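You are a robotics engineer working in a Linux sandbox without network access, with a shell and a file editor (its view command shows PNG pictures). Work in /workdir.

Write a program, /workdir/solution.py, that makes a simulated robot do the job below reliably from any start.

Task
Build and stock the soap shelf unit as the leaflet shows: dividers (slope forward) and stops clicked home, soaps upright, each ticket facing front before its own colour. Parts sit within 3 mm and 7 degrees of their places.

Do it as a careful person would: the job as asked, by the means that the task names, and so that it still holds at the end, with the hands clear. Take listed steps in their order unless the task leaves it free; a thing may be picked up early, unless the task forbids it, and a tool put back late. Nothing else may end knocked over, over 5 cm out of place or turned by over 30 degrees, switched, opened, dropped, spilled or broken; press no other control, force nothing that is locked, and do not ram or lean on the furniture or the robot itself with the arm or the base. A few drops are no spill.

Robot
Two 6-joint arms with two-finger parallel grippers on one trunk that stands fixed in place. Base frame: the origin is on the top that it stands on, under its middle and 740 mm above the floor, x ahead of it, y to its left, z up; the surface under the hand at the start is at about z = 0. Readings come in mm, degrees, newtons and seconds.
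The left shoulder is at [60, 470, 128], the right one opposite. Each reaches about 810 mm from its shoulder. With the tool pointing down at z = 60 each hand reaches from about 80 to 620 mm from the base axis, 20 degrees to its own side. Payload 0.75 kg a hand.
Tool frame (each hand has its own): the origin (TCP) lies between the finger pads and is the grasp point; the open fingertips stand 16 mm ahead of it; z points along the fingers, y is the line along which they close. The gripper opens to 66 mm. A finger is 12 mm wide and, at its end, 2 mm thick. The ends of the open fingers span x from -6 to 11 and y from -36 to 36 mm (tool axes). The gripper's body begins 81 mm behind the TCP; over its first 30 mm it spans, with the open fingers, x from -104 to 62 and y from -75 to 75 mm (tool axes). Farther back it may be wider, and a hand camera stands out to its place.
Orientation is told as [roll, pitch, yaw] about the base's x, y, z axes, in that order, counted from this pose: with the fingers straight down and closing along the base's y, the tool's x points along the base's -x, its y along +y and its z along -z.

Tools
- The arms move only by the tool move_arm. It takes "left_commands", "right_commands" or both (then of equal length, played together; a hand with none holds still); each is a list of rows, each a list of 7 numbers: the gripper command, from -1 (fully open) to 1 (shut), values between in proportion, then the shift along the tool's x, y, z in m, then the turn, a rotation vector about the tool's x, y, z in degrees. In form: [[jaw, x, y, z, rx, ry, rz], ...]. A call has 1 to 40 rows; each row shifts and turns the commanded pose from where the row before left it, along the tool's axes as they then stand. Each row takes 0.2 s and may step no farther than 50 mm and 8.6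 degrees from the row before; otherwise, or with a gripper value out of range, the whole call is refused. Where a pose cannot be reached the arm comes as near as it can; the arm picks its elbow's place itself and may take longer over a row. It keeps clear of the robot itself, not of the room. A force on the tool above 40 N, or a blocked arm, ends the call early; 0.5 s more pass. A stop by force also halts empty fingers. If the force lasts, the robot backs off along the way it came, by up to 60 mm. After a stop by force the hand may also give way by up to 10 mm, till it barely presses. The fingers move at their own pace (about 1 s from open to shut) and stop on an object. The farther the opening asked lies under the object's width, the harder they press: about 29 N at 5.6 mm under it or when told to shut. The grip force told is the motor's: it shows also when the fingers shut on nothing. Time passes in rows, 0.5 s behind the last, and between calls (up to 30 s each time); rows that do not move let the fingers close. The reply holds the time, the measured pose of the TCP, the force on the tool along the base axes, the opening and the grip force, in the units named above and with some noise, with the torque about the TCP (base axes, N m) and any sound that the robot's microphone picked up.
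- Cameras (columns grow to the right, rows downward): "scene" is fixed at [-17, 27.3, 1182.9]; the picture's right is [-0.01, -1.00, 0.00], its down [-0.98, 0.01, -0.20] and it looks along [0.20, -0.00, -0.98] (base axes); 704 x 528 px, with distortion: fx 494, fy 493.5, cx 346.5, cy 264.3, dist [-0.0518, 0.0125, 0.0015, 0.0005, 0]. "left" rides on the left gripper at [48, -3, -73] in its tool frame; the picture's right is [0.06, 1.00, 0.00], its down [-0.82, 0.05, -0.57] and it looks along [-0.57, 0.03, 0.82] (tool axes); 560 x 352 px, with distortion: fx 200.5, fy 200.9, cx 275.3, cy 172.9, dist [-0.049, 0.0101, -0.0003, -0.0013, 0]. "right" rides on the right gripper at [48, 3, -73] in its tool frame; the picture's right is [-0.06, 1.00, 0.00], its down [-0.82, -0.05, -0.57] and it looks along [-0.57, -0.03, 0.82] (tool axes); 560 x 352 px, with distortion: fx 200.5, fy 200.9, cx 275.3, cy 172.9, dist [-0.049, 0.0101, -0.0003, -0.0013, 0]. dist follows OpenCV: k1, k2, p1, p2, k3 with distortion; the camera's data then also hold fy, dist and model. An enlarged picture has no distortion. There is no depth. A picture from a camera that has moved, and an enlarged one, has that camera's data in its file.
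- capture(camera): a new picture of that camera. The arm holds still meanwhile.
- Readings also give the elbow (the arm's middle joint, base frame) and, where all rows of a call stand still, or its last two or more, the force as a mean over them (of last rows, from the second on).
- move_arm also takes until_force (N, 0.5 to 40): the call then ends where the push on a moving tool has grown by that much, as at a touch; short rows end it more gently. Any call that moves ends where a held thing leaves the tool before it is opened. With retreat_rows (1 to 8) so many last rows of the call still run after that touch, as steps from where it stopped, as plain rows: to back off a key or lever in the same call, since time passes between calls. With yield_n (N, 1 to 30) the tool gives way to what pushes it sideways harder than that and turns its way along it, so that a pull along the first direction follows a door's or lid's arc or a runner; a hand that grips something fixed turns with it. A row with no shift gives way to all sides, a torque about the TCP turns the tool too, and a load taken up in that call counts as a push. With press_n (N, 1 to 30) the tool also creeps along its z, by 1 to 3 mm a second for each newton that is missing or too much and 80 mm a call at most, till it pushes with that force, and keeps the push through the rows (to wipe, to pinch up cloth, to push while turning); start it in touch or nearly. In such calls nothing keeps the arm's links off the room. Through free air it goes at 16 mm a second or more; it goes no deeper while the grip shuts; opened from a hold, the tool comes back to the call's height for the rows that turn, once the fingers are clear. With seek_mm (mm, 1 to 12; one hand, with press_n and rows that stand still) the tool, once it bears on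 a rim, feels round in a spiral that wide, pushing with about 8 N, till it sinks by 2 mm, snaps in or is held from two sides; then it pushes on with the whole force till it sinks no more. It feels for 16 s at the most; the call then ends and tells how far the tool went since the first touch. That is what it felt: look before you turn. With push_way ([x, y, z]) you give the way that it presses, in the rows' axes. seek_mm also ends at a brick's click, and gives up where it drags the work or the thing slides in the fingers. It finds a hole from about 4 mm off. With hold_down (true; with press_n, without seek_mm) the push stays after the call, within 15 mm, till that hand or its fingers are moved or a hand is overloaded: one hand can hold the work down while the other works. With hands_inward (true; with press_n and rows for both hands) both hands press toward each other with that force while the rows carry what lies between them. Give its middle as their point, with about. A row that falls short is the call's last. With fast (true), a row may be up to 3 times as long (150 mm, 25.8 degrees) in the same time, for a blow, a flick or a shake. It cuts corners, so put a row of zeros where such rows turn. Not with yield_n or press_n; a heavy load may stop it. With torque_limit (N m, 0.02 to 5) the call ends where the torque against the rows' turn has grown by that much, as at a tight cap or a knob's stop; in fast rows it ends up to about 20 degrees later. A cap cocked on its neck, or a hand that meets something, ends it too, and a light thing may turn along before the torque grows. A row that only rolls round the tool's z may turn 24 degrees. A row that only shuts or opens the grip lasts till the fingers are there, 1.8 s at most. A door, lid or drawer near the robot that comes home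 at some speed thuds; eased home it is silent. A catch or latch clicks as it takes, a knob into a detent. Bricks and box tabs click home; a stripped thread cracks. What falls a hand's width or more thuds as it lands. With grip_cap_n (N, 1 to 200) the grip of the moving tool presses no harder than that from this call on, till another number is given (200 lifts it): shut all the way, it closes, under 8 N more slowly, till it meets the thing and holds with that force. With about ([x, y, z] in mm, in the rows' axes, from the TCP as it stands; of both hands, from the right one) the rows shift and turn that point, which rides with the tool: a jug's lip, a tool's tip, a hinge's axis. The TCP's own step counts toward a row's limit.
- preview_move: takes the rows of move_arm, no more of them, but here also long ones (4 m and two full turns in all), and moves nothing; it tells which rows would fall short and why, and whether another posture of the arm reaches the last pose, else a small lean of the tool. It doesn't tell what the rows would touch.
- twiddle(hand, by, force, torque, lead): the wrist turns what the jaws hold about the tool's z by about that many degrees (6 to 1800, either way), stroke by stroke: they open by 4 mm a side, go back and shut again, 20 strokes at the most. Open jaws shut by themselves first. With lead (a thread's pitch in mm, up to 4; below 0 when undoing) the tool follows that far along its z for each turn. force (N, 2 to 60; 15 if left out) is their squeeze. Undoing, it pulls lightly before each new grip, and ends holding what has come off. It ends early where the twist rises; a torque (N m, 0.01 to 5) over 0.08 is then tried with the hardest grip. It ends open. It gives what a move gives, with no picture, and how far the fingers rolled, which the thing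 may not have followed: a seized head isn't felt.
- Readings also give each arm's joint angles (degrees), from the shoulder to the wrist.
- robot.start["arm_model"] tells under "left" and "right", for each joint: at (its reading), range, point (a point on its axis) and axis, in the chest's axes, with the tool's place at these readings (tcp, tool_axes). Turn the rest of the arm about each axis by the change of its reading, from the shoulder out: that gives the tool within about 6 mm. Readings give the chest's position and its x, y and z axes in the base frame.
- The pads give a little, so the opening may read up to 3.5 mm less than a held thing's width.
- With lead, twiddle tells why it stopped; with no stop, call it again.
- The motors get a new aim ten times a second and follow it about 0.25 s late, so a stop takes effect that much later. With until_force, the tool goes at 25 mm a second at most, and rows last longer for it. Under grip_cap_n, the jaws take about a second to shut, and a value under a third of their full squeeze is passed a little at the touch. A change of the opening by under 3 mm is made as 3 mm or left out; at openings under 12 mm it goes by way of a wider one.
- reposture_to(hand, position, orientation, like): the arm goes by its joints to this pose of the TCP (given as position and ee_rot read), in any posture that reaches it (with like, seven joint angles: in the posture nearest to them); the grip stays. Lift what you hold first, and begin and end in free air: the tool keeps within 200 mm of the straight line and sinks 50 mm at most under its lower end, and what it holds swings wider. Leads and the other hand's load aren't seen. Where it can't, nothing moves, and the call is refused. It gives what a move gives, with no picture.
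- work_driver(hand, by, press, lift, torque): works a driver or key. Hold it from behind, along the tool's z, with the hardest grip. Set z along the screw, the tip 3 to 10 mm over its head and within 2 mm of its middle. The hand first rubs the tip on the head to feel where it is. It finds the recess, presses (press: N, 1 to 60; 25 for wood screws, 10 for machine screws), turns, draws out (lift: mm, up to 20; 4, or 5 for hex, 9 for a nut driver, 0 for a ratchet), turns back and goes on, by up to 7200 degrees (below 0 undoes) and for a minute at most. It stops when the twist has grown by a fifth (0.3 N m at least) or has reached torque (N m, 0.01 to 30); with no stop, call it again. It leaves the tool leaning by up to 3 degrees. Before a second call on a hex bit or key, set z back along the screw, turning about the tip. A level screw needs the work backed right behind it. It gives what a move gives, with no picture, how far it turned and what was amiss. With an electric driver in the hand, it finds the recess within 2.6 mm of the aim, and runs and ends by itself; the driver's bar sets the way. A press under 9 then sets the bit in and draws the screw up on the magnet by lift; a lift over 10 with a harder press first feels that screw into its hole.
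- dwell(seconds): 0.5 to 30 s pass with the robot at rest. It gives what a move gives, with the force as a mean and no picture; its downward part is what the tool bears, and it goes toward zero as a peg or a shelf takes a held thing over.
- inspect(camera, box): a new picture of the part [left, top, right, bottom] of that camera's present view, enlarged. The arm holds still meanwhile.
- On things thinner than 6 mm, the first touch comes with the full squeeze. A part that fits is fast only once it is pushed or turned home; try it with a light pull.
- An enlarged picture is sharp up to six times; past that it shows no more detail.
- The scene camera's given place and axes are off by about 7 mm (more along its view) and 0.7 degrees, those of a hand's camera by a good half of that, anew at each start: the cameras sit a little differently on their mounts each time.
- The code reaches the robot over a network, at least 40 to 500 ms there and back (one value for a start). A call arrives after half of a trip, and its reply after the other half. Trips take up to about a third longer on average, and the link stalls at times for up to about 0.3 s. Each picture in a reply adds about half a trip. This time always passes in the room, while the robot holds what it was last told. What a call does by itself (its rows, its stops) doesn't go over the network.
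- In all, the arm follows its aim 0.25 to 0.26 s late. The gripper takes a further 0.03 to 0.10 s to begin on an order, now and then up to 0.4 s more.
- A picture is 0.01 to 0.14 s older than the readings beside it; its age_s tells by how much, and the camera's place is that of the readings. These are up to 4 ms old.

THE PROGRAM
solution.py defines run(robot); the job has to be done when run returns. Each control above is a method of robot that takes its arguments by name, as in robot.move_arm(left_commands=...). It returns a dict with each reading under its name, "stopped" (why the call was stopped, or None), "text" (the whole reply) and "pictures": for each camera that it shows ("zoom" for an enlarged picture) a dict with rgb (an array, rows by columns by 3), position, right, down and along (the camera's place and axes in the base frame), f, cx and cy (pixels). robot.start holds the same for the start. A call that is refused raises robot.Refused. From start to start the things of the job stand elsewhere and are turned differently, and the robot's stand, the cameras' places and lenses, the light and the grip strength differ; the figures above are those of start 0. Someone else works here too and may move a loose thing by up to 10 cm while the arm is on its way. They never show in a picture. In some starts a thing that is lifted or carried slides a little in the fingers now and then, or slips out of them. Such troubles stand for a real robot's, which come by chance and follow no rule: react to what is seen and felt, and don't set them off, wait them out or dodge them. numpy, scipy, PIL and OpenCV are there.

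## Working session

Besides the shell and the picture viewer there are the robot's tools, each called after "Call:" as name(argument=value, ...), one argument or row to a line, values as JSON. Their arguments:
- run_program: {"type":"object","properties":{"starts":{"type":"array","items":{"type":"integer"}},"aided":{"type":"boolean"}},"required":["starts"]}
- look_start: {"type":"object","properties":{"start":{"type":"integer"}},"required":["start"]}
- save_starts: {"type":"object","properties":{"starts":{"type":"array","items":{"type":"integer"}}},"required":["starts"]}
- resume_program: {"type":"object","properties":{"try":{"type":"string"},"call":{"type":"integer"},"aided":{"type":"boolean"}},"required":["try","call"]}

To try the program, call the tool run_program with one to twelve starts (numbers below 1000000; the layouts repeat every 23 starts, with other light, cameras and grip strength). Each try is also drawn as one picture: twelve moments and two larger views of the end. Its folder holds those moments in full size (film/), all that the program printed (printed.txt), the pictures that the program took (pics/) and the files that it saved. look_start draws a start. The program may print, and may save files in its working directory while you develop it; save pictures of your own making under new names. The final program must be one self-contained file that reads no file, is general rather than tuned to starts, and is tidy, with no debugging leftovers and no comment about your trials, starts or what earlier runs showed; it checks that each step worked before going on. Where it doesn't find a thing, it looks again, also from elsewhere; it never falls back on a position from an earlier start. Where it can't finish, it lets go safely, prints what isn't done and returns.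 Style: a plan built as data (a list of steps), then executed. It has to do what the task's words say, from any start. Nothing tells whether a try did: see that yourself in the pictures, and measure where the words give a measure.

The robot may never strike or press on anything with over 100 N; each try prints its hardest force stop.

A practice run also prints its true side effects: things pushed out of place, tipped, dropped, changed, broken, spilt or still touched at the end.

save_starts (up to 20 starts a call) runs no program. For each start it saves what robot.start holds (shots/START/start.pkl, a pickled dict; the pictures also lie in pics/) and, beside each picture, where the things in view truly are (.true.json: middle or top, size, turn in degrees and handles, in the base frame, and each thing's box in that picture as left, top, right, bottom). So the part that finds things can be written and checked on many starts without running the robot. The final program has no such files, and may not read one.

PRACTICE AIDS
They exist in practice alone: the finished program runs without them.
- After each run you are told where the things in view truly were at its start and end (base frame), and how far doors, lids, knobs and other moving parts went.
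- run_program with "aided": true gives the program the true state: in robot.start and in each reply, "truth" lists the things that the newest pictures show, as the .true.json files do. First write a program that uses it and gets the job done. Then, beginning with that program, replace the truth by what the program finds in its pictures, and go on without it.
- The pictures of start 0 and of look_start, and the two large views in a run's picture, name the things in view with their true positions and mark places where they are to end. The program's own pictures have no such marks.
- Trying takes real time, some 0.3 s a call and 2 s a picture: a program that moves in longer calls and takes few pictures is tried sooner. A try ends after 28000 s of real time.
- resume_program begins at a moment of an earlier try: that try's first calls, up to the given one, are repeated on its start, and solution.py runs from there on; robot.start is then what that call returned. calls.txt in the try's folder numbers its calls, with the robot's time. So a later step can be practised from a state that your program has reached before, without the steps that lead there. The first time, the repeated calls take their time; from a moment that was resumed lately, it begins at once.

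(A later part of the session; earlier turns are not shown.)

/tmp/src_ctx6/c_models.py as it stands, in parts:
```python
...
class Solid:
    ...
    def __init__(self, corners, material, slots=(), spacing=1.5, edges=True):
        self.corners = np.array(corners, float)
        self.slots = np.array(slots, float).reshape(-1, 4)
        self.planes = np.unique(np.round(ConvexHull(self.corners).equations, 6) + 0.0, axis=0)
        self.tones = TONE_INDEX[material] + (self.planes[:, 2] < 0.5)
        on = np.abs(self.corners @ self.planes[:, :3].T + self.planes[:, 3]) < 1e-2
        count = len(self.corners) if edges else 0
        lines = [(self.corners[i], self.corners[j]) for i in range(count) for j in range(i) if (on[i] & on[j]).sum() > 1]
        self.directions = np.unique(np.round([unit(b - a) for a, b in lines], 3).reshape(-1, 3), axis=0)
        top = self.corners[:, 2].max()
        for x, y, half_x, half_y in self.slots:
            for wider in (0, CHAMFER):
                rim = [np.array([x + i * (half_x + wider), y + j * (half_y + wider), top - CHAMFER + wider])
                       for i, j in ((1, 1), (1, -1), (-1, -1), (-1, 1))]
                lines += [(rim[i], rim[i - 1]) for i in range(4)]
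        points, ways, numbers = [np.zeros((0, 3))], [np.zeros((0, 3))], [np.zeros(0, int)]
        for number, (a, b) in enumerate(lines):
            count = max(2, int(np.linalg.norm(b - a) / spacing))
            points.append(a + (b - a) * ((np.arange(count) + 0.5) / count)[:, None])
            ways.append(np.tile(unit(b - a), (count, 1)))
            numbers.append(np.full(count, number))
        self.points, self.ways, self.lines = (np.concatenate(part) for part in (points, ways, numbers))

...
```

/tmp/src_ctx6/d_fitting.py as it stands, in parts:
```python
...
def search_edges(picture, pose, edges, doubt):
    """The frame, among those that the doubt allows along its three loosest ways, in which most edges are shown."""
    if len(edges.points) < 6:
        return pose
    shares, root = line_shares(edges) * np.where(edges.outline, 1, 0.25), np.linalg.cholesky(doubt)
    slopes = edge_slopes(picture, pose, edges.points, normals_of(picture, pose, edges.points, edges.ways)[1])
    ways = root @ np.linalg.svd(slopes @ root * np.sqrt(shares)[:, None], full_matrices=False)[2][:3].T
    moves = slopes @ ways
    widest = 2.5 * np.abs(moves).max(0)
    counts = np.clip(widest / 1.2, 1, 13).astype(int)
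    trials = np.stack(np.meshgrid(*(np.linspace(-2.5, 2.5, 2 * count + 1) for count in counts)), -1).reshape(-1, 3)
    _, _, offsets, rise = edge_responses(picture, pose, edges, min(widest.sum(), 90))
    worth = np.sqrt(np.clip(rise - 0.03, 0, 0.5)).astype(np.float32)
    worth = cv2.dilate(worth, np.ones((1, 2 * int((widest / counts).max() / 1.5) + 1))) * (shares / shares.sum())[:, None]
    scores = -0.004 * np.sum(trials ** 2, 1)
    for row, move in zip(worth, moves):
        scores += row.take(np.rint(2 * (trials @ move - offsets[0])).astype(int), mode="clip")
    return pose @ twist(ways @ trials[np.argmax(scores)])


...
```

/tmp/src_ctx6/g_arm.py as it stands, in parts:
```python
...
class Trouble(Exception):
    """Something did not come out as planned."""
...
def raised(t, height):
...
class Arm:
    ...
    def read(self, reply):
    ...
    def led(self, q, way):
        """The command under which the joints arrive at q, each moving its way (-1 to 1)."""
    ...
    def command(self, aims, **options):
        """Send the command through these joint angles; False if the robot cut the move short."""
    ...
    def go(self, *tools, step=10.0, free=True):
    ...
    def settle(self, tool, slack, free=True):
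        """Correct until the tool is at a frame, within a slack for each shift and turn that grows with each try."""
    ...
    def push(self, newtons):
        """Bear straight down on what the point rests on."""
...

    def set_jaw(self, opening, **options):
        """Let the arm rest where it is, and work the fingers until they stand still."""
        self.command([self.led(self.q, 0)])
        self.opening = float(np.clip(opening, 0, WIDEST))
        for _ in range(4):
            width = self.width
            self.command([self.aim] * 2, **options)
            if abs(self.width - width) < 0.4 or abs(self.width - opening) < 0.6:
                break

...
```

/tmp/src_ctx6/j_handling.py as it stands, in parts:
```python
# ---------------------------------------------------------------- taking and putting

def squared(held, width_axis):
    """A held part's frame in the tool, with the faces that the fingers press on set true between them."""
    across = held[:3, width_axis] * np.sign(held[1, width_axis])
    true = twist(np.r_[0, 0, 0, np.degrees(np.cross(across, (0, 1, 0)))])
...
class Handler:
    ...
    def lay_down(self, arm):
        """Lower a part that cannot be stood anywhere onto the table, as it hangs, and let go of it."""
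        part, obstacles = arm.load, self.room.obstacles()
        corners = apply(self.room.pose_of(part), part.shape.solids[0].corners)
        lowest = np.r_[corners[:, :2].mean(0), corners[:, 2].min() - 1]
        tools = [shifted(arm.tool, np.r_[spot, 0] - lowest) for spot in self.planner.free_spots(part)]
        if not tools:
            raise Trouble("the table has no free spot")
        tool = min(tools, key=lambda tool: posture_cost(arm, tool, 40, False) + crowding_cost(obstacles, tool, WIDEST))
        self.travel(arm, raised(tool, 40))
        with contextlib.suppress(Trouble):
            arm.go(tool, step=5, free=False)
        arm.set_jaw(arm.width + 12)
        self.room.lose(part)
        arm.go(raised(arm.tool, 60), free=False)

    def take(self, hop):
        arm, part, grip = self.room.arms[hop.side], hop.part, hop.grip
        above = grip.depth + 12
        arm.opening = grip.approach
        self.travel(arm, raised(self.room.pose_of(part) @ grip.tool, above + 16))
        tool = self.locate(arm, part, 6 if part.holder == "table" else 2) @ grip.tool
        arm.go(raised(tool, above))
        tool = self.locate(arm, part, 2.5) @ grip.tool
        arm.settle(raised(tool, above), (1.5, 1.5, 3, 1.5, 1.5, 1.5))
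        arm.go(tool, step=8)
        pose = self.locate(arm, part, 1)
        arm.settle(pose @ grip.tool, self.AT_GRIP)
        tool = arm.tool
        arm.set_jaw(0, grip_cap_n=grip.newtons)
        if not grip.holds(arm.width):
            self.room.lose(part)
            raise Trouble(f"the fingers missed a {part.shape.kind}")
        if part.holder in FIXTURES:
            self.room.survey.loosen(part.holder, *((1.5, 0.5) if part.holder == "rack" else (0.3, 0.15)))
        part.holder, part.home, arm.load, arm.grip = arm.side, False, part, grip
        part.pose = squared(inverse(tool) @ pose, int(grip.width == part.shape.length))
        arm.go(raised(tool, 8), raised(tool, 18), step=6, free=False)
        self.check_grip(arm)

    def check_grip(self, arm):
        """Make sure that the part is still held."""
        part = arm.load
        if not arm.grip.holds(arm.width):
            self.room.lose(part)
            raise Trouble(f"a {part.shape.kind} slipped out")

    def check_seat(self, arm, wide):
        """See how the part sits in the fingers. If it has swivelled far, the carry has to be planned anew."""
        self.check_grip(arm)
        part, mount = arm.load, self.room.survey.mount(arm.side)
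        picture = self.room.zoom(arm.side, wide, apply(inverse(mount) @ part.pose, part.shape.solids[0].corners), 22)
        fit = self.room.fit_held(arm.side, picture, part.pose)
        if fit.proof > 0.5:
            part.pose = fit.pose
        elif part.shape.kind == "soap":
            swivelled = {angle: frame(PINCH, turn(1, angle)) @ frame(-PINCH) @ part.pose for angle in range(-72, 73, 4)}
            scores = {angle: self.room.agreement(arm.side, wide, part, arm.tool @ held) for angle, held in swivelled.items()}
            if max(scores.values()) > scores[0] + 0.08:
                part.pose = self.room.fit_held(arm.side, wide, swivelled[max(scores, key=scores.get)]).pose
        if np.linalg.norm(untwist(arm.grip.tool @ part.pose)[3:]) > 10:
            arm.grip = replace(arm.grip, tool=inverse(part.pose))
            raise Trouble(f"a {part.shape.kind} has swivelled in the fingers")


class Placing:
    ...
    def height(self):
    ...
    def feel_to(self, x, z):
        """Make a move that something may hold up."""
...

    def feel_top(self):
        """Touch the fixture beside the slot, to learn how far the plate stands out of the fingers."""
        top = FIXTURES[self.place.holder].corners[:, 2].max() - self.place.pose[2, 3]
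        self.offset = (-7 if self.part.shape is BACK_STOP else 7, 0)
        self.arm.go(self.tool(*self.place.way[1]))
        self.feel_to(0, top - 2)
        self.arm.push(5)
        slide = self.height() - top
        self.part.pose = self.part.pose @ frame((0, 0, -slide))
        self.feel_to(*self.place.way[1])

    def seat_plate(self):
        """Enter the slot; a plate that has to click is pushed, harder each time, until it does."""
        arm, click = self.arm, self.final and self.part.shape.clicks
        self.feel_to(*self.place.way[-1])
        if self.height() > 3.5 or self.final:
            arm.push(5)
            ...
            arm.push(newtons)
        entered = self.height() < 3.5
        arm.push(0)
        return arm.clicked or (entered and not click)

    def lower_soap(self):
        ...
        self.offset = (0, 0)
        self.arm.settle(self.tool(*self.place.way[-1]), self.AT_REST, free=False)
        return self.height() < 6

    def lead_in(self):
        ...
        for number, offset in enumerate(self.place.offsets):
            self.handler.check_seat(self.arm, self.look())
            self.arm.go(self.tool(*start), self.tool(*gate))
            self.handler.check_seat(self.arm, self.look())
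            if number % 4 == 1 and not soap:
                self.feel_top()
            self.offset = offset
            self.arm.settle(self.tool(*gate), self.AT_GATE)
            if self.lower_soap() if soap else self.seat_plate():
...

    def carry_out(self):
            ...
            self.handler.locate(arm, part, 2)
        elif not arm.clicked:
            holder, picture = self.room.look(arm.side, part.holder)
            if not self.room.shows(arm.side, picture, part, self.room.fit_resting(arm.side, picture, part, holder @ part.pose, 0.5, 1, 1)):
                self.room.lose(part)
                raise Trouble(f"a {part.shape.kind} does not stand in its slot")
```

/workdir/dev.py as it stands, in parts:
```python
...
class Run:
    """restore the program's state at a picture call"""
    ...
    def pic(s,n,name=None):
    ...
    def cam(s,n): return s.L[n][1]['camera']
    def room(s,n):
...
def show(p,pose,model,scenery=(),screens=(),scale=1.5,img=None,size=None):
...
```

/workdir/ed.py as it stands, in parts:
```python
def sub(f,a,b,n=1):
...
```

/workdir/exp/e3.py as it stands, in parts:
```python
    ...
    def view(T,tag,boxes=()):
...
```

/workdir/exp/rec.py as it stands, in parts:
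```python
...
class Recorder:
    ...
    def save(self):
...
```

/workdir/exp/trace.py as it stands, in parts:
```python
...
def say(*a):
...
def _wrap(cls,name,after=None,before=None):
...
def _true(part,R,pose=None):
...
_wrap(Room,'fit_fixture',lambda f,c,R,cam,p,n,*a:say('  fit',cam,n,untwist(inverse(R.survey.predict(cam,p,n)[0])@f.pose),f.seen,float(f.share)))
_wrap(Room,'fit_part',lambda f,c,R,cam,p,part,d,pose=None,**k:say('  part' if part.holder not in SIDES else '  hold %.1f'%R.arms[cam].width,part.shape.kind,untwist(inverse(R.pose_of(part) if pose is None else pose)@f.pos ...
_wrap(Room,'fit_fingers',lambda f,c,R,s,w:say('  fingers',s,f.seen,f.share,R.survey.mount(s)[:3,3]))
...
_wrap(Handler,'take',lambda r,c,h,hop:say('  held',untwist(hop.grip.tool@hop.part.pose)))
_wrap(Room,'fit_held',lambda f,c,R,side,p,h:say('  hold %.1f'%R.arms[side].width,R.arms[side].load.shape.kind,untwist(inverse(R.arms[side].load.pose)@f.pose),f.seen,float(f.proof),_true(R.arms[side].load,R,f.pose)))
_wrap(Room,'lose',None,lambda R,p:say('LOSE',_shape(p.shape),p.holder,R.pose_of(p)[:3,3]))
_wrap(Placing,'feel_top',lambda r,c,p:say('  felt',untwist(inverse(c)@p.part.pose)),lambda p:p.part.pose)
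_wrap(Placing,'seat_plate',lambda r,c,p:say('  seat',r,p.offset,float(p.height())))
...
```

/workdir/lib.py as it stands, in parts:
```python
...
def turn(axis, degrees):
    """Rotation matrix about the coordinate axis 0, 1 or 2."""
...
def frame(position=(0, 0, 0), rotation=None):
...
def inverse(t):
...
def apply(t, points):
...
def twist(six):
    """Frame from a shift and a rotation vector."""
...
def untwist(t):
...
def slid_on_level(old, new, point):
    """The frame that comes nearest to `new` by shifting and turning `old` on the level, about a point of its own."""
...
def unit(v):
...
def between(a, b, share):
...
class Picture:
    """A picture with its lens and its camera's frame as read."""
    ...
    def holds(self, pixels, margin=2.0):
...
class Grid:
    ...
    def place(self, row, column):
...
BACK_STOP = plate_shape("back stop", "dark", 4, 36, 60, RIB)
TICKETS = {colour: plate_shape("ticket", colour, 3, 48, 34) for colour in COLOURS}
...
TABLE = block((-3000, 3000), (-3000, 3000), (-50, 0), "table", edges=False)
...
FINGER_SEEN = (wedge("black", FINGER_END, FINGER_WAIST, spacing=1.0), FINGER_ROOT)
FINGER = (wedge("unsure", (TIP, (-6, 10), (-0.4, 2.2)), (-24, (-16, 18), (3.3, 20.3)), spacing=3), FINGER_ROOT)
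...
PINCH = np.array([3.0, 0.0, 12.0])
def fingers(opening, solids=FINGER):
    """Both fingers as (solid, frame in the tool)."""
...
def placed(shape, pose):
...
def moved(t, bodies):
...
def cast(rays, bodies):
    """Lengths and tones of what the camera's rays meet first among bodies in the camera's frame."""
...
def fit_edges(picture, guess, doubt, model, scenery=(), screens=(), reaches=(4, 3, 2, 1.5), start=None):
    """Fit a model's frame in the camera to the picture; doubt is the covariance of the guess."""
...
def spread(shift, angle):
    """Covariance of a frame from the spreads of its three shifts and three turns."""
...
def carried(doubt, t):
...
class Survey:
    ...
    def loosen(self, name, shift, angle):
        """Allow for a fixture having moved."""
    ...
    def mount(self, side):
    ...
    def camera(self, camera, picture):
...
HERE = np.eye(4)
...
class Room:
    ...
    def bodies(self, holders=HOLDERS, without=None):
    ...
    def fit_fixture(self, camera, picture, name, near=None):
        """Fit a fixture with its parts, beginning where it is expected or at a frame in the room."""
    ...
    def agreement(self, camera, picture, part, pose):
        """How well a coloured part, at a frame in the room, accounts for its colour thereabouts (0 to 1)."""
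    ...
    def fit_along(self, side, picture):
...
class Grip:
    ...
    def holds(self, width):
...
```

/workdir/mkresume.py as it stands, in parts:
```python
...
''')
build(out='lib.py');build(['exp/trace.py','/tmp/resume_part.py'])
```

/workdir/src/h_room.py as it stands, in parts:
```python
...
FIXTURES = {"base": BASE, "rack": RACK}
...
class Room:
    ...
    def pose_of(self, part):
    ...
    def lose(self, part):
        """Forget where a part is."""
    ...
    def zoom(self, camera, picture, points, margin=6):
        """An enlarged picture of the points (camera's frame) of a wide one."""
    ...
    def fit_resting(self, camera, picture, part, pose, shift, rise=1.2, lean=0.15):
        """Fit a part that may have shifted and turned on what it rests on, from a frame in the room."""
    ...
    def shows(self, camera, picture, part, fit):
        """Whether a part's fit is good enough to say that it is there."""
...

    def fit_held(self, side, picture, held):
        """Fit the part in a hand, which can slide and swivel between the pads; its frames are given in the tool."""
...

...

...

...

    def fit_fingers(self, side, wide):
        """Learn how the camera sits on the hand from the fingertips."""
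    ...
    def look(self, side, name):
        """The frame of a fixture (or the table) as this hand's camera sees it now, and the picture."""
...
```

```bash
cd /workdir && cat > /tmp/c8.py <<'E'
import sys;sys.path.insert(0,'/workdir')
from dev import *;from lib import *
ims=[];rs={}
for a in sys.argv[1:]:
    d,n=a.split(':');n=int(n);k,s=d.split('.');r=rs.get(d) or rs.setdefault(d,Run('%03d_start%s'%(int(k),s)));R=r.room(n);p=Picture(r.pic(n));c=r.cam(n);arm=R.arms[c];part=arm.load;M=inverse(R.survey.mount(c))
    pose=part.pose;view=R.survey.camera(c,p);sc=moved(inverse(view@M@pose),[(TABLE,HERE)]+R.bodies());s=440/p.size[1]
    im=p.rgb.astype(float);raw=cv2.resize(np.clip(im*190/np.percentile(im,85),0,255).astype(np.uint8),None,fx=s,fy=s,interpolation=cv2.INTER_CUBIC)
    ov=show(p,M@pose,placed(part.shape,HERE),sc,moved(M,fingers(arm.width,FINGER_SEEN[:1])),scale=s,img=raw.copy());w=raw.shape[1]//2
    ims.append(np.hstack([raw[:440,w-55:w+55],ov[:440,w-55:w+55],np.zeros((440,6,3),np.uint8)]))
ims+=[0*ims[0]]*(-len(ims)%6)
Image.fromarray(np.vstack([np.hstack(ims[i:i+6]) for i in range(0,len(ims),6)])).save('m1.png')
E
python3 /tmp/c8.py 14.0:229 14.6:277 14.9:303 15.12:263 15.15:234 15.17:198 15.3:184 15.5:179 14.0:51 15.11:48 15.8:155 15.17:362
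```

```text
(no output)
```

View /workdir/m1.png

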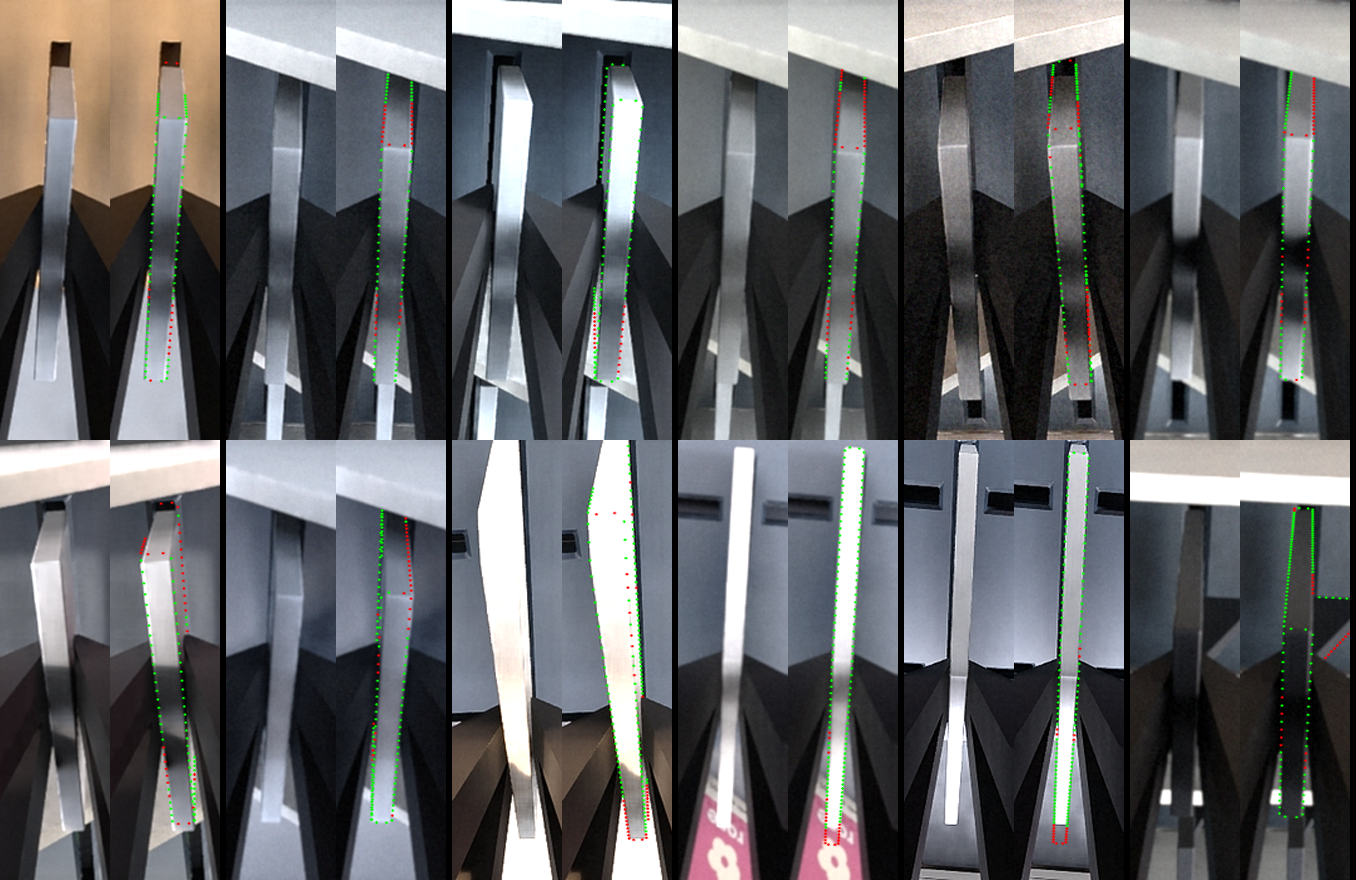

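```bash
cd /workdir && cat > /tmp/y1.py <<'E'
import sys,time;sys.path.insert(0,'/workdir')
from dev import *;import lib;from lib import *
S=pickle.load(open('/tmp/held.pkl','rb'))[int(sys.argv[1])::int(sys.argv[2])];rs={};rng=np.random.default_rng(0);res=[]
for d,n0,n,kind,tilt in S:
    if kind=='ticket': continue
    r=rs.get(d) or rs.setdefault(d,Run(d));R=r.room(n);c=r.cam(n);p=Picture(r.pic(n));arm=R.arms[c];part=arm.load
    true=part.pose.copy();es=[]
    for dy in (rng.uniform(-3,3),rng.uniform(4,8)*rng.choice([-1,1])):
        part.pose=true@twist([rng.normal()*.3,dy,rng.normal()*.4,rng.normal()*.3,rng.normal()*.3,rng.normal()*.5])
        pose,proof=R.fit_along(c,p)
        es.append((untwist(inverse(true)@pose)[1],proof))
    res.append((kind,es[0][0],es[1][0]))
    if max(abs(es[0][0]),abs(es[1][0]))>1.5: print(d[1:3]+'.'+d[9:]+':%d'%n,kind[0],tilt,'%.1f %.2f %.1f %.2f'%(*es[0],*es[1]),end=' | ')
print()
for k in('divider','front','back'):
    a=np.array([x[1:] for x in res if x[0]==k],float);print(k,len(a),'bad',(np.abs(a)>1.5).sum(0),'>3',(np.abs(a)>3).sum(0),'inconsistent',(np.abs(a[:,0]-a[:,1])>1.2).sum(),np.percentile(np.abs(a),[50,90]))
E
python3 - <<'E'
from ed import sub
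sub('src/c_models.py',"count = max(2, int(np.linalg.norm(b - a) / spacing))","count = max(4, int(np.linalg.norm(b - a) / spacing))")
sub('src/d_fitting.py',"""    moves = slopes @ ways
    widest""","""    moves = slopes @ ways
    shares *= np.sqrt(np.linalg.norm(moves, axis=1))
    widest""")
E
python3 build.py; (python3 /tmp/y1.py 0 2 > /tmp/o1.txt &) ; python3 /tmp/y1.py 1 2; sleep 8; cat /tmp/o1.txt
```

```text
14.9:333 b 24 -4.8 0.66 -0.3 0.69 | 15.11:281 f 5 -0.2 0.60 8.5 0.54 | 15.13:258 f 0 1.7 0.50 1.8 0.50 | 15.13:356 b 32 0.1 0.86 -1.6 0.79 | 15.16:162 d 5 -0.6 0.61 1.6 0.61 | 15.16:219 f 10 -1.9 0.60 -2.1 0.60 | 15.16:274 f 0 -0.2 0.71 6.8 0.43 | 15.17:277 f 0 0.1 0.78 -14.5 0.45 | 15.3:264 f 0 -0.2 0.52 2.8 0.63 | 15.4:204 f 0 -0.6 0.74 -2.2 0.43 | 15.5:99 d 16 -0.4 0.83 -5.2 0.74 | 15.5:204 f 0 -0.5 0.74 -3.3 0.27 | 16.14:264 f 0 -0.2 0.65 1.6 0.64 | 16.14:369 b 32 5.5 0.50 4.8 0.79 | 16.30:224 f 0 1.7 0.55 3.1 0.45 | 16.30:274 f 0 2.7 0.85 0.0 0.62 | 16.4:231 f 0 -4.1 0.87 0.6 0.42 | 16.4:280 f 0 0.2 0.96 8.5 0.50 | 16.4:377 b -5 -0.2 0.93 2.9 0.47 | 
divider 63 bad [0 2] >3 [0 1] inconsistent 5 [0.14 0.69]
front 38 bad [ 5 11] >3 [1 6] inconsistent 11 [0.24 2.74]
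back 25 bad [2 3] >3 [2 1] inconsistent 3 [0.2  0.82]
14.0:229 f 0 3.6 0.57 3.6 0.57 | 14.6:277 f 5 0.1 0.69 -16.2 0.68 | 15.11:48 d 0 -0.1 0.81 6.3 0.80 | 15.11:101 d 5 -2.7 0.39 -0.2 0.81 | 15.11:255 f 0 -2.9 0.76 0.9 0.58 | 15.13:177 d 24 -1.0 0.63 2.3 0.70 | 15.15:234 f 0 2.6 0.63 5.3 0.68 | 15.15:287 f 0 -0.6 0.54 -2.0 0.42 | 15.17:148 d 5 0.0 0.95 2.6 0.58 | 15.17:198 f 0 -0.0 0.69 -2.0 0.58 | 15.5:179 f 10 -0.7 0.48 9.8 0.37 | 15.8:155 d 5 -0.1 0.84 10.3 0.86 | 
divider 58 bad [1 4] >3 [0 2] inconsistent 10 [0.13 0.79]
front 39 bad [3 6] >3 [1 4] inconsistent 7 [0.34 2.02]
back 28 bad [0 0] >3 [0 0] inconsistent 0 [0.16 0.43]
```

```bash
cd /workdir && python3 - <<'E'
from ed import sub
import re
s=open('src/h_room.py').read()
a=s.index('    def fit_held(');b=s.index('    def fit_fingers(')
s=s[:a]+'''    def sees_foot(self, side, picture):
        """Whether nothing hides the foot of the part in a hand from its camera."""
        part, seen = self.arms[side].load, inverse(self.survey.camera(side, picture))
        corners = part.shape.solids[0].corners
        foot = apply(inverse(self.survey.mount(side)) @ part.pose, corners[corners[:, 2] < 1])
        return np.all(cast(unit(foot), moved(seen, self.bodies()))[0] > np.linalg.norm(foot, axis=1))

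    def fit_held(self, side, picture, held, play):
        """Fit the part in a hand, with its frames given in the tool, and tell whether it has moved between the pads.
        The play is how far it may have: along its foot, up or down, and in degrees."""
        arm, mount = self.arms[side], self.survey.mount(side)
        part, view, up = arm.load, self.survey.camera(side, picture), arm.tool[2, :3]
        pinch = inverse(held) @ frame(PINCH, turn(1, math.degrees(math.atan2(up[0], up[2]))))
        scenery = moved(inverse(view @ inverse(mount) @ held), [(TABLE, HERE)] + self.bodies())
        screens = moved(inverse(mount), fingers(arm.width, FINGER if part.shape.kind == "soap" else FINGER_SEEN[:1]))

        def fit_within(guess, doubt):
            return fit_edges(picture, guess, carried(doubt, pinch), placed(part.shape, HERE), scenery, screens)

        pose = fit_within(inverse(mount) @ held, spread((0.05, 0.7, 0.05), (0.3, 0.05, 0.6))).pose
        kept, slid = (fit_within(pose, spread((play[0], 0.15, play[1]), (0.1, play[2], 0.1)) * scale) for scale in (0.03, 1))
        has_slid = slid.proof > max(kept.proof + 0.2, 0.55)
        fit = slid if has_slid else kept
        return replace(fit, pose=mount @ fit.pose), has_slid

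'''+s[b:]
open('src/h_room.py','w').write(s)

sub('src/g_arm.py','''    def set_jaw(self, opening, **options):
        """Let the arm rest where it is, and work the fingers until they stand still."""
        self.command([self.led(self.q, 0)])
        self.opening''','''    def rest(self):
        """Take the lead out of the command, so that the arm stays where it is without pressing."""
        self.command([self.led(self.q, 0)])

    def set_jaw(self, opening, **options):
        """Work the fingers until they stand still."""
        self.opening''')
f='src/j_handling.py'
sub(f,'''            arm.go(tool, step=5, free=False)
        arm.set_jaw(arm.width + 12)''','''            arm.go(tool, step=5, free=False)
        arm.rest()
        arm.set_jaw(arm.width + 12)''')
sub(f,'''        arm.settle(pose @ grip.tool, self.AT_GRIP)
        tool = arm.tool
        arm.set_jaw(0, grip_cap_n=grip.newtons)
        if not grip.holds(arm.width):
            self.room.lose(part)
            raise Trouble(f"the fingers missed a {part.shape.kind}")
        if part.holder in FIXTURES:
            self.room.survey.loosen(part.holder, *((1.5, 0.5) if part.holder == "rack" else (0.3, 0.15)))
        part.holder, part.home, arm.load, arm.grip = arm.side, False, part, grip
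        part.pose = squared(inverse(tool) @ pose, int(grip.width == part.shape.length))
        arm.go(raised(tool, 8), raised(tool, 18), step=6, free=False)
        self.check_grip(arm)
''','''        arm.settle(pose @ grip.tool, self.AT_GRIP)
        if part.holder in FIXTURES:
            self.room.survey.loosen(part.holder, *((1.5, 0.5) if part.holder == "rack" else (0.3, 0.15)))
        self.shut_on(arm, part, grip, pose)
        arm.go(raised(arm.tool, 8), raised(arm.tool, 18), step=6, free=False)
        self.check_grip(arm)

    def shut_on(self, arm, part, grip, pose):
        """Grip a part that stands at a frame in the room."""
        arm.rest()
        before = arm.tool
        arm.set_jaw(0, grip_cap_n=grip.newtons)
        if not grip.holds(arm.width):
            self.room.lose(part)
            raise Trouble(f"the fingers missed a {part.shape.kind}")
        part.holder, part.home, arm.load, arm.grip = arm.side, False, part, grip
        part.pose = squared(inverse(between(before, arm.tool, 0.5)) @ pose, int(grip.width == part.shape.length))
''')
sub(f,'''    def check_seat(self, arm, wide):
        """See how the part sits in the fingers. If it has swivelled far, the carry has to be planned anew."""
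        self.check_grip(arm)
        part, mount = arm.load, self.room.survey.mount(arm.side)
        picture = self.room.zoom(arm.side, wide, apply(inverse(mount) @ part.pose, part.shape.solids[0].corners), 22)
        fit = self.room.fit_held(arm.side, picture, part.pose)
        if fit.proof > 0.5:
''','''    def check_seat(self, arm, wide, play=ANY_PLAY):
        """See how the part sits in the fingers, and tell whether that is plainly as it was.
        If it has swivelled far, the carry has to be planned anew."""
        part, mount = arm.load, self.room.survey.mount(arm.side)
        picture = self.room.zoom(arm.side, wide, apply(inverse(mount) @ part.pose, part.shape.solids[0].corners), 22)
        fit, has_slid = self.room.fit_held(arm.side, picture, part.pose, play)
        if fit.proof > 0.5:
''')
sub(f,"swivelled[max(scores, key=scores.get)]).pose","swivelled[max(scores, key=scores.get)], play)[0].pose")
sub(f,'''            raise Trouble(f"a {part.shape.kind} has swivelled in the fingers")
''','''            raise Trouble(f"a {part.shape.kind} has swivelled in the fingers")
        return fit.proof > 0.5 and not has_slid
''')
sub(f,'''# ---------------------------------------------------------------- taking and putting
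''','''# ---------------------------------------------------------------- taking and putting

ANY_PLAY, PLAY_ALONG = (1.5, 4.0, 2.5), (4.0, 0.4, 0.4)

''')
s=open(f).read()
a=s.index('    def feel_top(');b=s.index('    def seat_plate(')
s=s[:a]+'''    def sits_still(self):
        """Whether a new look gives no reason to doubt how the part sits in the fingers."""
        picture = self.look()
        return not self.room.sees_foot(self.arm.side, picture) or self.handler.check_seat(self.arm, picture)

    def regrip(self):
        """The camera sees a held plate only on edge. So stand it on its foot beside the slot and grip it anew:
        then just its place along the foot is left to be seen."""
        arm, part = self.arm, self.part
        top = FIXTURES[self.place.holder].corners[:, 2].max() - self.place.pose[2, 3]
        self.offset = (-8 if part.shape is BACK_STOP else 8, 0)
        arm.go(self.tool(*self.place.way[1]))
        self.feel_to(0, top - 1)
        arm.push(5)
        arm.rest()
        standing = slid_on_level(self.tool(0, top) @ part.pose, self.room.pose_of(part), (0, 0, 0))
        arm.set_jaw(arm.grip.release)
        with contextlib.suppress(Trouble):
            arm.go(standing @ arm.grip.tool, free=False)
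        self.handler.shut_on(arm, part, arm.grip, standing)
        self.handler.check_seat(arm, self.look(), PLAY_ALONG)
        self.feel_to(*self.place.way[1])

'''+s[b:]
open(f,'w').write(s)
sub(f,'''            self.handler.check_seat(self.arm, self.look())
            self.arm.go(self.tool(*start), self.tool(*gate))
            self.handler.check_seat(self.arm, self.look())
            if number % 4 == 1 and not soap:
                self.feel_top()
            self.offset = offset
''','''            steady = self.sits_still()
            self.arm.go(self.tool(*start), self.tool(*gate))
            steady &= self.sits_still()
            if not soap and (not steady or number % 3 == 2):
                self.regrip()
            self.offset = offset
''')
sub(f,'''        entered = self.height() < 3.5
        arm.push(0)
''','''        entered = self.height() < 3.5
        arm.rest()
''')
sub(f,'''        self.arm.settle(self.tool(*self.place.way[-1]), self.AT_REST, free=False)
''','''        self.arm.settle(self.tool(*self.place.way[-1]), self.AT_REST, free=False)
        self.arm.rest()
''')
sub(f,'''        elif not arm.clicked:
            holder, picture = self.room.look(arm.side, part.holder)
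            if not self.room.shows(arm.side, picture, part, self.room.fit_resting(arm.side, picture, part, holder @ part.pose, 0.5, 1, 1)):
                self.room.lose(part)
                raise Trouble(f"a {part.shape.kind} does not stand in its slot")''','''        elif part.home and not arm.clicked:
            holder, picture = self.room.look(arm.side, part.holder)
            part.home = self.room.fit_resting(arm.side, picture, part, holder @ part.pose, 0.3, 0.5, 0.5).proof > 0.5''')
t='exp/trace.py'
sub(t,"""_wrap(Room,'fit_held',lambda f,c,R,side,p,h:say('  hold %.1f'%R.arms[side].width,R.arms[side].load.shape.kind,untwist(inverse(R.arms[side].load.pose)@f.pose),f.seen,float(f.proof),_true(R.arms[side].load,R,f.pose)))""",
"""_wrap(Room,'fit_held',lambda f,c,R,side,p,h,play:say('  hold %.1f'%R.arms[side].width,R.arms[side].load.shape.kind,untwist(inverse(R.arms[side].load.pose)@f[0].pose),f[0].seen,float(f[0].proof),'SLID' if f[1] else '',_true(R.arms[side].load,R,f[0].pose)))""")
sub(t,"""_wrap(Placing,'feel_top',lambda r,c,p:say('  felt',untwist(inverse(c)@p.part.pose)),lambda p:p.part.pose)""","""_wrap(Placing,'regrip',lambda r,c,p:say('  regripped',untwist(inverse(c)@p.part.pose)),lambda p:say('  REGRIP') or p.part.pose)""")
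sub(t,"f.seen,float(f.share),_true(part,R)))","f.seen,float(f.share),float(f.proof),_true(part,R)))")
E
python3 build.py; grep -h "part ticket" runs/016*/log.txt | cut -c13-110
```

```text
 part ticket [ 0.2  0.   0.4 -0.4 -0.5  0.1] 85 1.00 true-believed [-5.2 -0.5  0. ] yaw -90.0 tilt
 part ticket [ 0.2  0.1  0.4  0.3 -0.8 -0.1] 85 1.00 true-believed [-4.2 -1.3  0. ] yaw -90.0 tilt
 part ticket [ 0.2  0.   0.5 -0.1 -0.3  0. ] 105 0.98 true-believed [-4.7 -0.1  0. ] yaw -90.0 til
 part ticket [ 0.1  0.1  0.2 -0.4 -0.3  0. ] 80 0.99 true-believed [-5.5 -0.1  0. ] yaw -90.0 tilt
 part ticket [ 0.1  0.1  0.8 -0.6  0.1  0. ] 67 0.98 true-believed [ 1.8 -4.8  0. ] yaw -90.0 tilt
 part ticket [-0.1  0.   0.6  0.7 -0.1  0.1] 66 0.97 true-believed [ 1.3 -5.3  0. ] yaw -90.0 tilt
 part ticket [-0.3  0.1 -0.1 -0.3 -0.2  0. ] 52 0.49 true-believed [ 1.7 -4.5  0. ] yaw -90.0 tilt
 part ticket [ 0.   0.   0.4 -0.5  0.5 -0.2] 63 0.74 true-believed [ 2.2 -4.7  0. ] yaw -90.0 tilt
 part ticket [1.7 0.  0.4 0.3 1.6 0. ] 84 0.98 true-believed [ 0.6 -2.1  0. ] yaw -90.0 tilt 5
 part ticket [ 0.1  0.1  0.4  0.1  0.2 -0.1] 68 1.00 true-believed [-1.3 -2.5  0. ] yaw -90.0 tilt
 part ticket [-0.4 -0.1  1.  -0.1  0.1 -0.2] 111 0.94 true-believed [-0.9 -2.1  0. ] yaw -90.0 til
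 part ticket [ 0.   0.1  0.1 -0.2  0.   0. ] 68 1.00 true-believed [-0.3 -2.2  0. ] yaw -90.0 tilt
 part ticket [ 1.1  0.3  0.2 -0.5  1.   0.1] 85 1.00 true-believed [-2.3  2.8  0. ] yaw -90.0 tilt
 part ticket [ 0.5  0.1  0.5  0.1 -0.7 -0.2] 78 0.98 true-believed [-3.4  2.7  0. ] yaw -90.0 tilt
 part ticket [-0.1  0.1 -0.1 -0.2  0.  -0.2] 64 0.87 true-believed [-3.7  2.6  0. ] yaw -90.0 tilt
 part ticket [ 0.1  0.   0.3 -0.2 -0.3  0. ] 85 1.00 true-believed [-3.9  1.7  0. ] yaw -90.0 tilt
 part ticket [ 0.2  0.   0.1  0.2 -0.3  0. ] 85 1.00 true-believed [ 0.7 -1.8  0. ] yaw -90.0 tilt
 part ticket [ 0.  -0.1  0.3  0.5  0.   0. ] 68 1.00 true-believed [ 0.4 -1.9  0. ] yaw -90.0 tilt
 part ticket [ 0.2  0.  -0.1  0.5 -0.4  0. ] 84 0.98 true-believed [ 0.5 -2.   0. ] yaw -90.0 tilt
 part ticket [ 0.2  0.   0.3 -0.1 -0.4  0. ] 85 1.00 true-believed [ 0.6 -1.7  0. ] yaw -90.0 tilt
```

```bash
cd /workdir && cat > /tmp/tk.py <<'E'
import sys;sys.path.insert(0,'/workdir')
from dev import *;from lib import *
import re
o=[];bad=[]
for d in sorted(glob.glob('/workdir/runs/01[456]_*')):
    ls=open(d+'/log.txt').read().split('\n');r=Run(d.split('/')[-1]+'');
    if r.d!=d: r=None;continue
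    for i,l in enumerate(ls):
        if 'STEP END' in l and 'ticket' in l:
            n=int(l.split()[0])
            if r.L[n][0]!='capture': continue
            R=r.room(n);c=r.cam(n);p=Picture(r.pic(n));col=l.split()[4];part=next(x for x in R.parts if x.shape is TICKETS[col])
            f=R.fit_fixture(c,p,'base');B=R.survey.camera(c,p)@f.pose
            g=R.fit_resting(c,p,part,B@part.pose,0.5,1,1.5);e=untwist(inverse(B@part.pose)@g.pose)
            t=[x for x in r.L[-2][2].get('truth',[]) if x['name'].startswith(col+' price')]
            o.append((g.share,g.proof,R.agreement(c,p,part,g.pose),np.linalg.norm(e[:3]),np.linalg.norm(e[3:]),t[0]['tilt'] if t else -1))
            if g.share<.8 or o[-1][2]<.6 or o[-1][-1]>3: print(d[-11:],n,np.array(o[-1]),e)
print(len(o));print(np.percentile(o,[0,5,50,95,100],axis=0))
E
python3 /tmp/tk.py
```

```text
/014_start0 472 [1.   1.   0.42 0.7  0.68 0.  ] [ 0.33 -0.27 -0.55  0.06 -0.68 -0.09]
/014_start6 496 [0.96 0.97 0.67 1.05 3.79 5.  ] [ 0.69 -0.55 -0.56  0.07  3.79 -0.03]
/014_start6 521 [0.88 0.86 0.59 0.95 2.81 4.  ] [ 0.64 -0.01  0.71  0.19  2.81 -0.03]
/014_start6 545 [0.99 0.99 0.59 0.05 0.38 0.  ] [ 0.03  0.03  0.03 -0.19  0.29  0.15]
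/014_start9 451 [1.   1.   0.59 0.09 0.86 0.  ] [ 0.   -0.03 -0.09  0.82 -0.24  0.02]
/014_start9 476 [0.97 0.97 0.41 0.46 1.02 0.  ] [ 0.24 -0.12  0.38 -0.86 -0.55 -0.08]
015_start10 477 [0.91 0.93 0.59 0.65 1.26 0.  ] [ 0.65  0.02 -0.06 -0.42 -1.18 -0.07]
015_start11 474 [0.73 0.71 0.51 1.67 1.42 0.  ] [-0.3  -0.64  1.52 -1.41  0.17  0.03]
015_start11 500 [1.   1.   0.6  0.47 0.68 0.  ] [-0.1  -0.12  0.44 -0.59  0.33 -0.07]
015_start12 468 [1.   1.   0.57 1.34 0.68 0.  ] [ 0.02 -0.32  1.3  -0.67 -0.07 -0.02]
015_start12 492 [1.   1.   0.58 0.19 0.46 0.  ] [-0.02 -0.04  0.19 -0.46 -0.06 -0.  ]
015_start13 469 [1.   1.   0.6  0.76 1.32 0.  ] [ 0.76  0.   -0.06  0.4  -1.25 -0.05]
015_start13 495 [1.   1.   0.54 0.29 0.49 0.  ] [ 0.06  0.03  0.28  0.47  0.08 -0.1 ]
015_start14 568 [0.95 0.88 0.38 0.73 1.33 0.  ] [ 0.71  0.07  0.16  0.42 -1.26  0.02]
015_start14 593 [0.97 0.97 0.6  0.33 0.78 0.  ] [ 0.18 -0.09  0.26 -0.64 -0.44 -0.06]
015_start15 462 [0.81 0.78 0.54 0.54 1.22 0.  ] [ 0.52  0.08  0.08  0.38 -1.16  0.06]
015_start16 424 [0.69 0.74 0.58 0.25 0.99 0.  ] [ 0.01  0.12  0.22  0.97  0.15 -0.16]
015_start16 451 [0.73 0.74 0.47 1.14 0.82 0.  ] [-0.28 -0.42  1.02 -0.81  0.1   0.04]
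015_start16 490 [1.   1.   0.58 0.18 0.28 0.  ] [ 0.01  0.12 -0.14 -0.08  0.27 -0.01]
015_start17 422 [0.88 0.9  0.59 0.33 1.6  0.  ] [-0.29  0.03  0.16  0.64 -1.46  0.12]
015_start17 448 [0.87 0.81 0.47 0.54 1.12 0.  ] [ 0.45 -0.09  0.29 -0.56 -0.83  0.5 ]
015_start17 474 [0.89 0.84 0.58 1.06 1.17 0.  ] [ 0.26 -0.36  0.97 -1.01 -0.48  0.33]
/015_start3 412 [0.96 0.91 0.47 0.74 0.84 0.  ] [ 0.42  0.1   0.6   0.32 -0.77  0.08]
/015_start3 438 [1.   1.   0.25 0.53 1.26 0.  ] [ 0.44  0.08  0.28  0.76 -1.    0.08]
/015_start3 464 [1.   1.   0.43 0.61 0.89 0.  ] [ 0.52  0.05  0.33  0.17 -0.86  0.13]
/015_start4 441 [1.   1.   0.59 0.83 3.26 5.  ] [-0.42  0.06  0.71  0.08 -3.26 -0.05]
/015_start4 467 [0.94 0.84 0.47 0.33 0.61 0.  ] [ 0.32  0.09 -0.03 -0.06 -0.61 -0.01]
/015_start5 347 [0.75 0.79 0.61 0.13 0.25 0.  ] [ 0.02 -0.    0.13 -0.08  0.23  0.04]
/015_start5 411 [0.59 0.58 0.48 0.24 0.21 0.  ] [-0.23  0.02  0.04  0.17  0.12  0.03]
/015_start8 456 [0.96 0.89 0.43 0.36 0.23 0.  ] [-0.24  0.16 -0.22  0.05  0.22 -0.04]
/015_start8 480 [1.   1.   0.59 0.26 0.28 0.  ] [ 0.   -0.01  0.26  0.27  0.06 -0.02]
016_start14 457 [1.   1.   0.58 0.54 1.1  0.  ] [ 0.32  0.14  0.42  0.41 -1.02 -0.07]
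016_start14 481 [0.97 0.96 0.29 0.58 0.51 0.  ] [ 0.3  -0.02  0.49 -0.11 -0.5  -0.02]
016_start14 506 [0.99 0.99 0.59 0.2  0.69 0.  ] [ 0.12 -0.04  0.15 -0.58 -0.37 -0.05]
016_start24 409 [0.97 0.97 0.57 0.56 1.02 0.  ] [-0.    0.2   0.52  0.99 -0.22  0.09]
016_start24 435 [0.64 0.68 0.37 1.26 1.7  0.  ] [-0.19 -0.51  1.13 -1.67 -0.28 -0.16]
016_start24 460 [0.74 0.79 0.57 0.38 0.96 0.  ] [-0.04 -0.13  0.35 -0.7   0.63 -0.17]
016_start25 531 [0.93 0.91 0.48 1.08 0.23 0.  ] [-0.37 -0.18  1.   -0.14  0.09 -0.16]
016_start30 449 [0.84 0.79 0.56 0.12 0.33 0.  ] [-0.1   0.05 -0.05 -0.25  0.02 -0.22]
/016_start4 451 [1.   1.   0.55 0.25 0.83 0.  ] [ 0.01  0.04  0.25  0.83  0.   -0.01]
/016_start4 478 [0.95 0.86 0.47 1.3  0.84 0.  ] [ 0.32 -0.41  1.2  -0.49 -0.69 -0.01]
/016_start4 503 [1.   1.   0.58 0.35 0.58 0.  ] [ 0.27 -0.02  0.22 -0.21 -0.54  0.  ]
60
[[0.59 0.58 0.25 0.05 0.21 0.  ]
 [0.73 0.74 0.38 0.12 0.23 0.  ]
 [0.99 0.99 0.59 0.47 0.85 0.  ]
 [1.   1.   0.7  1.26 2.83 3.05]
 [1.   1.   0.74 1.67 3.79 5.  ]]
```

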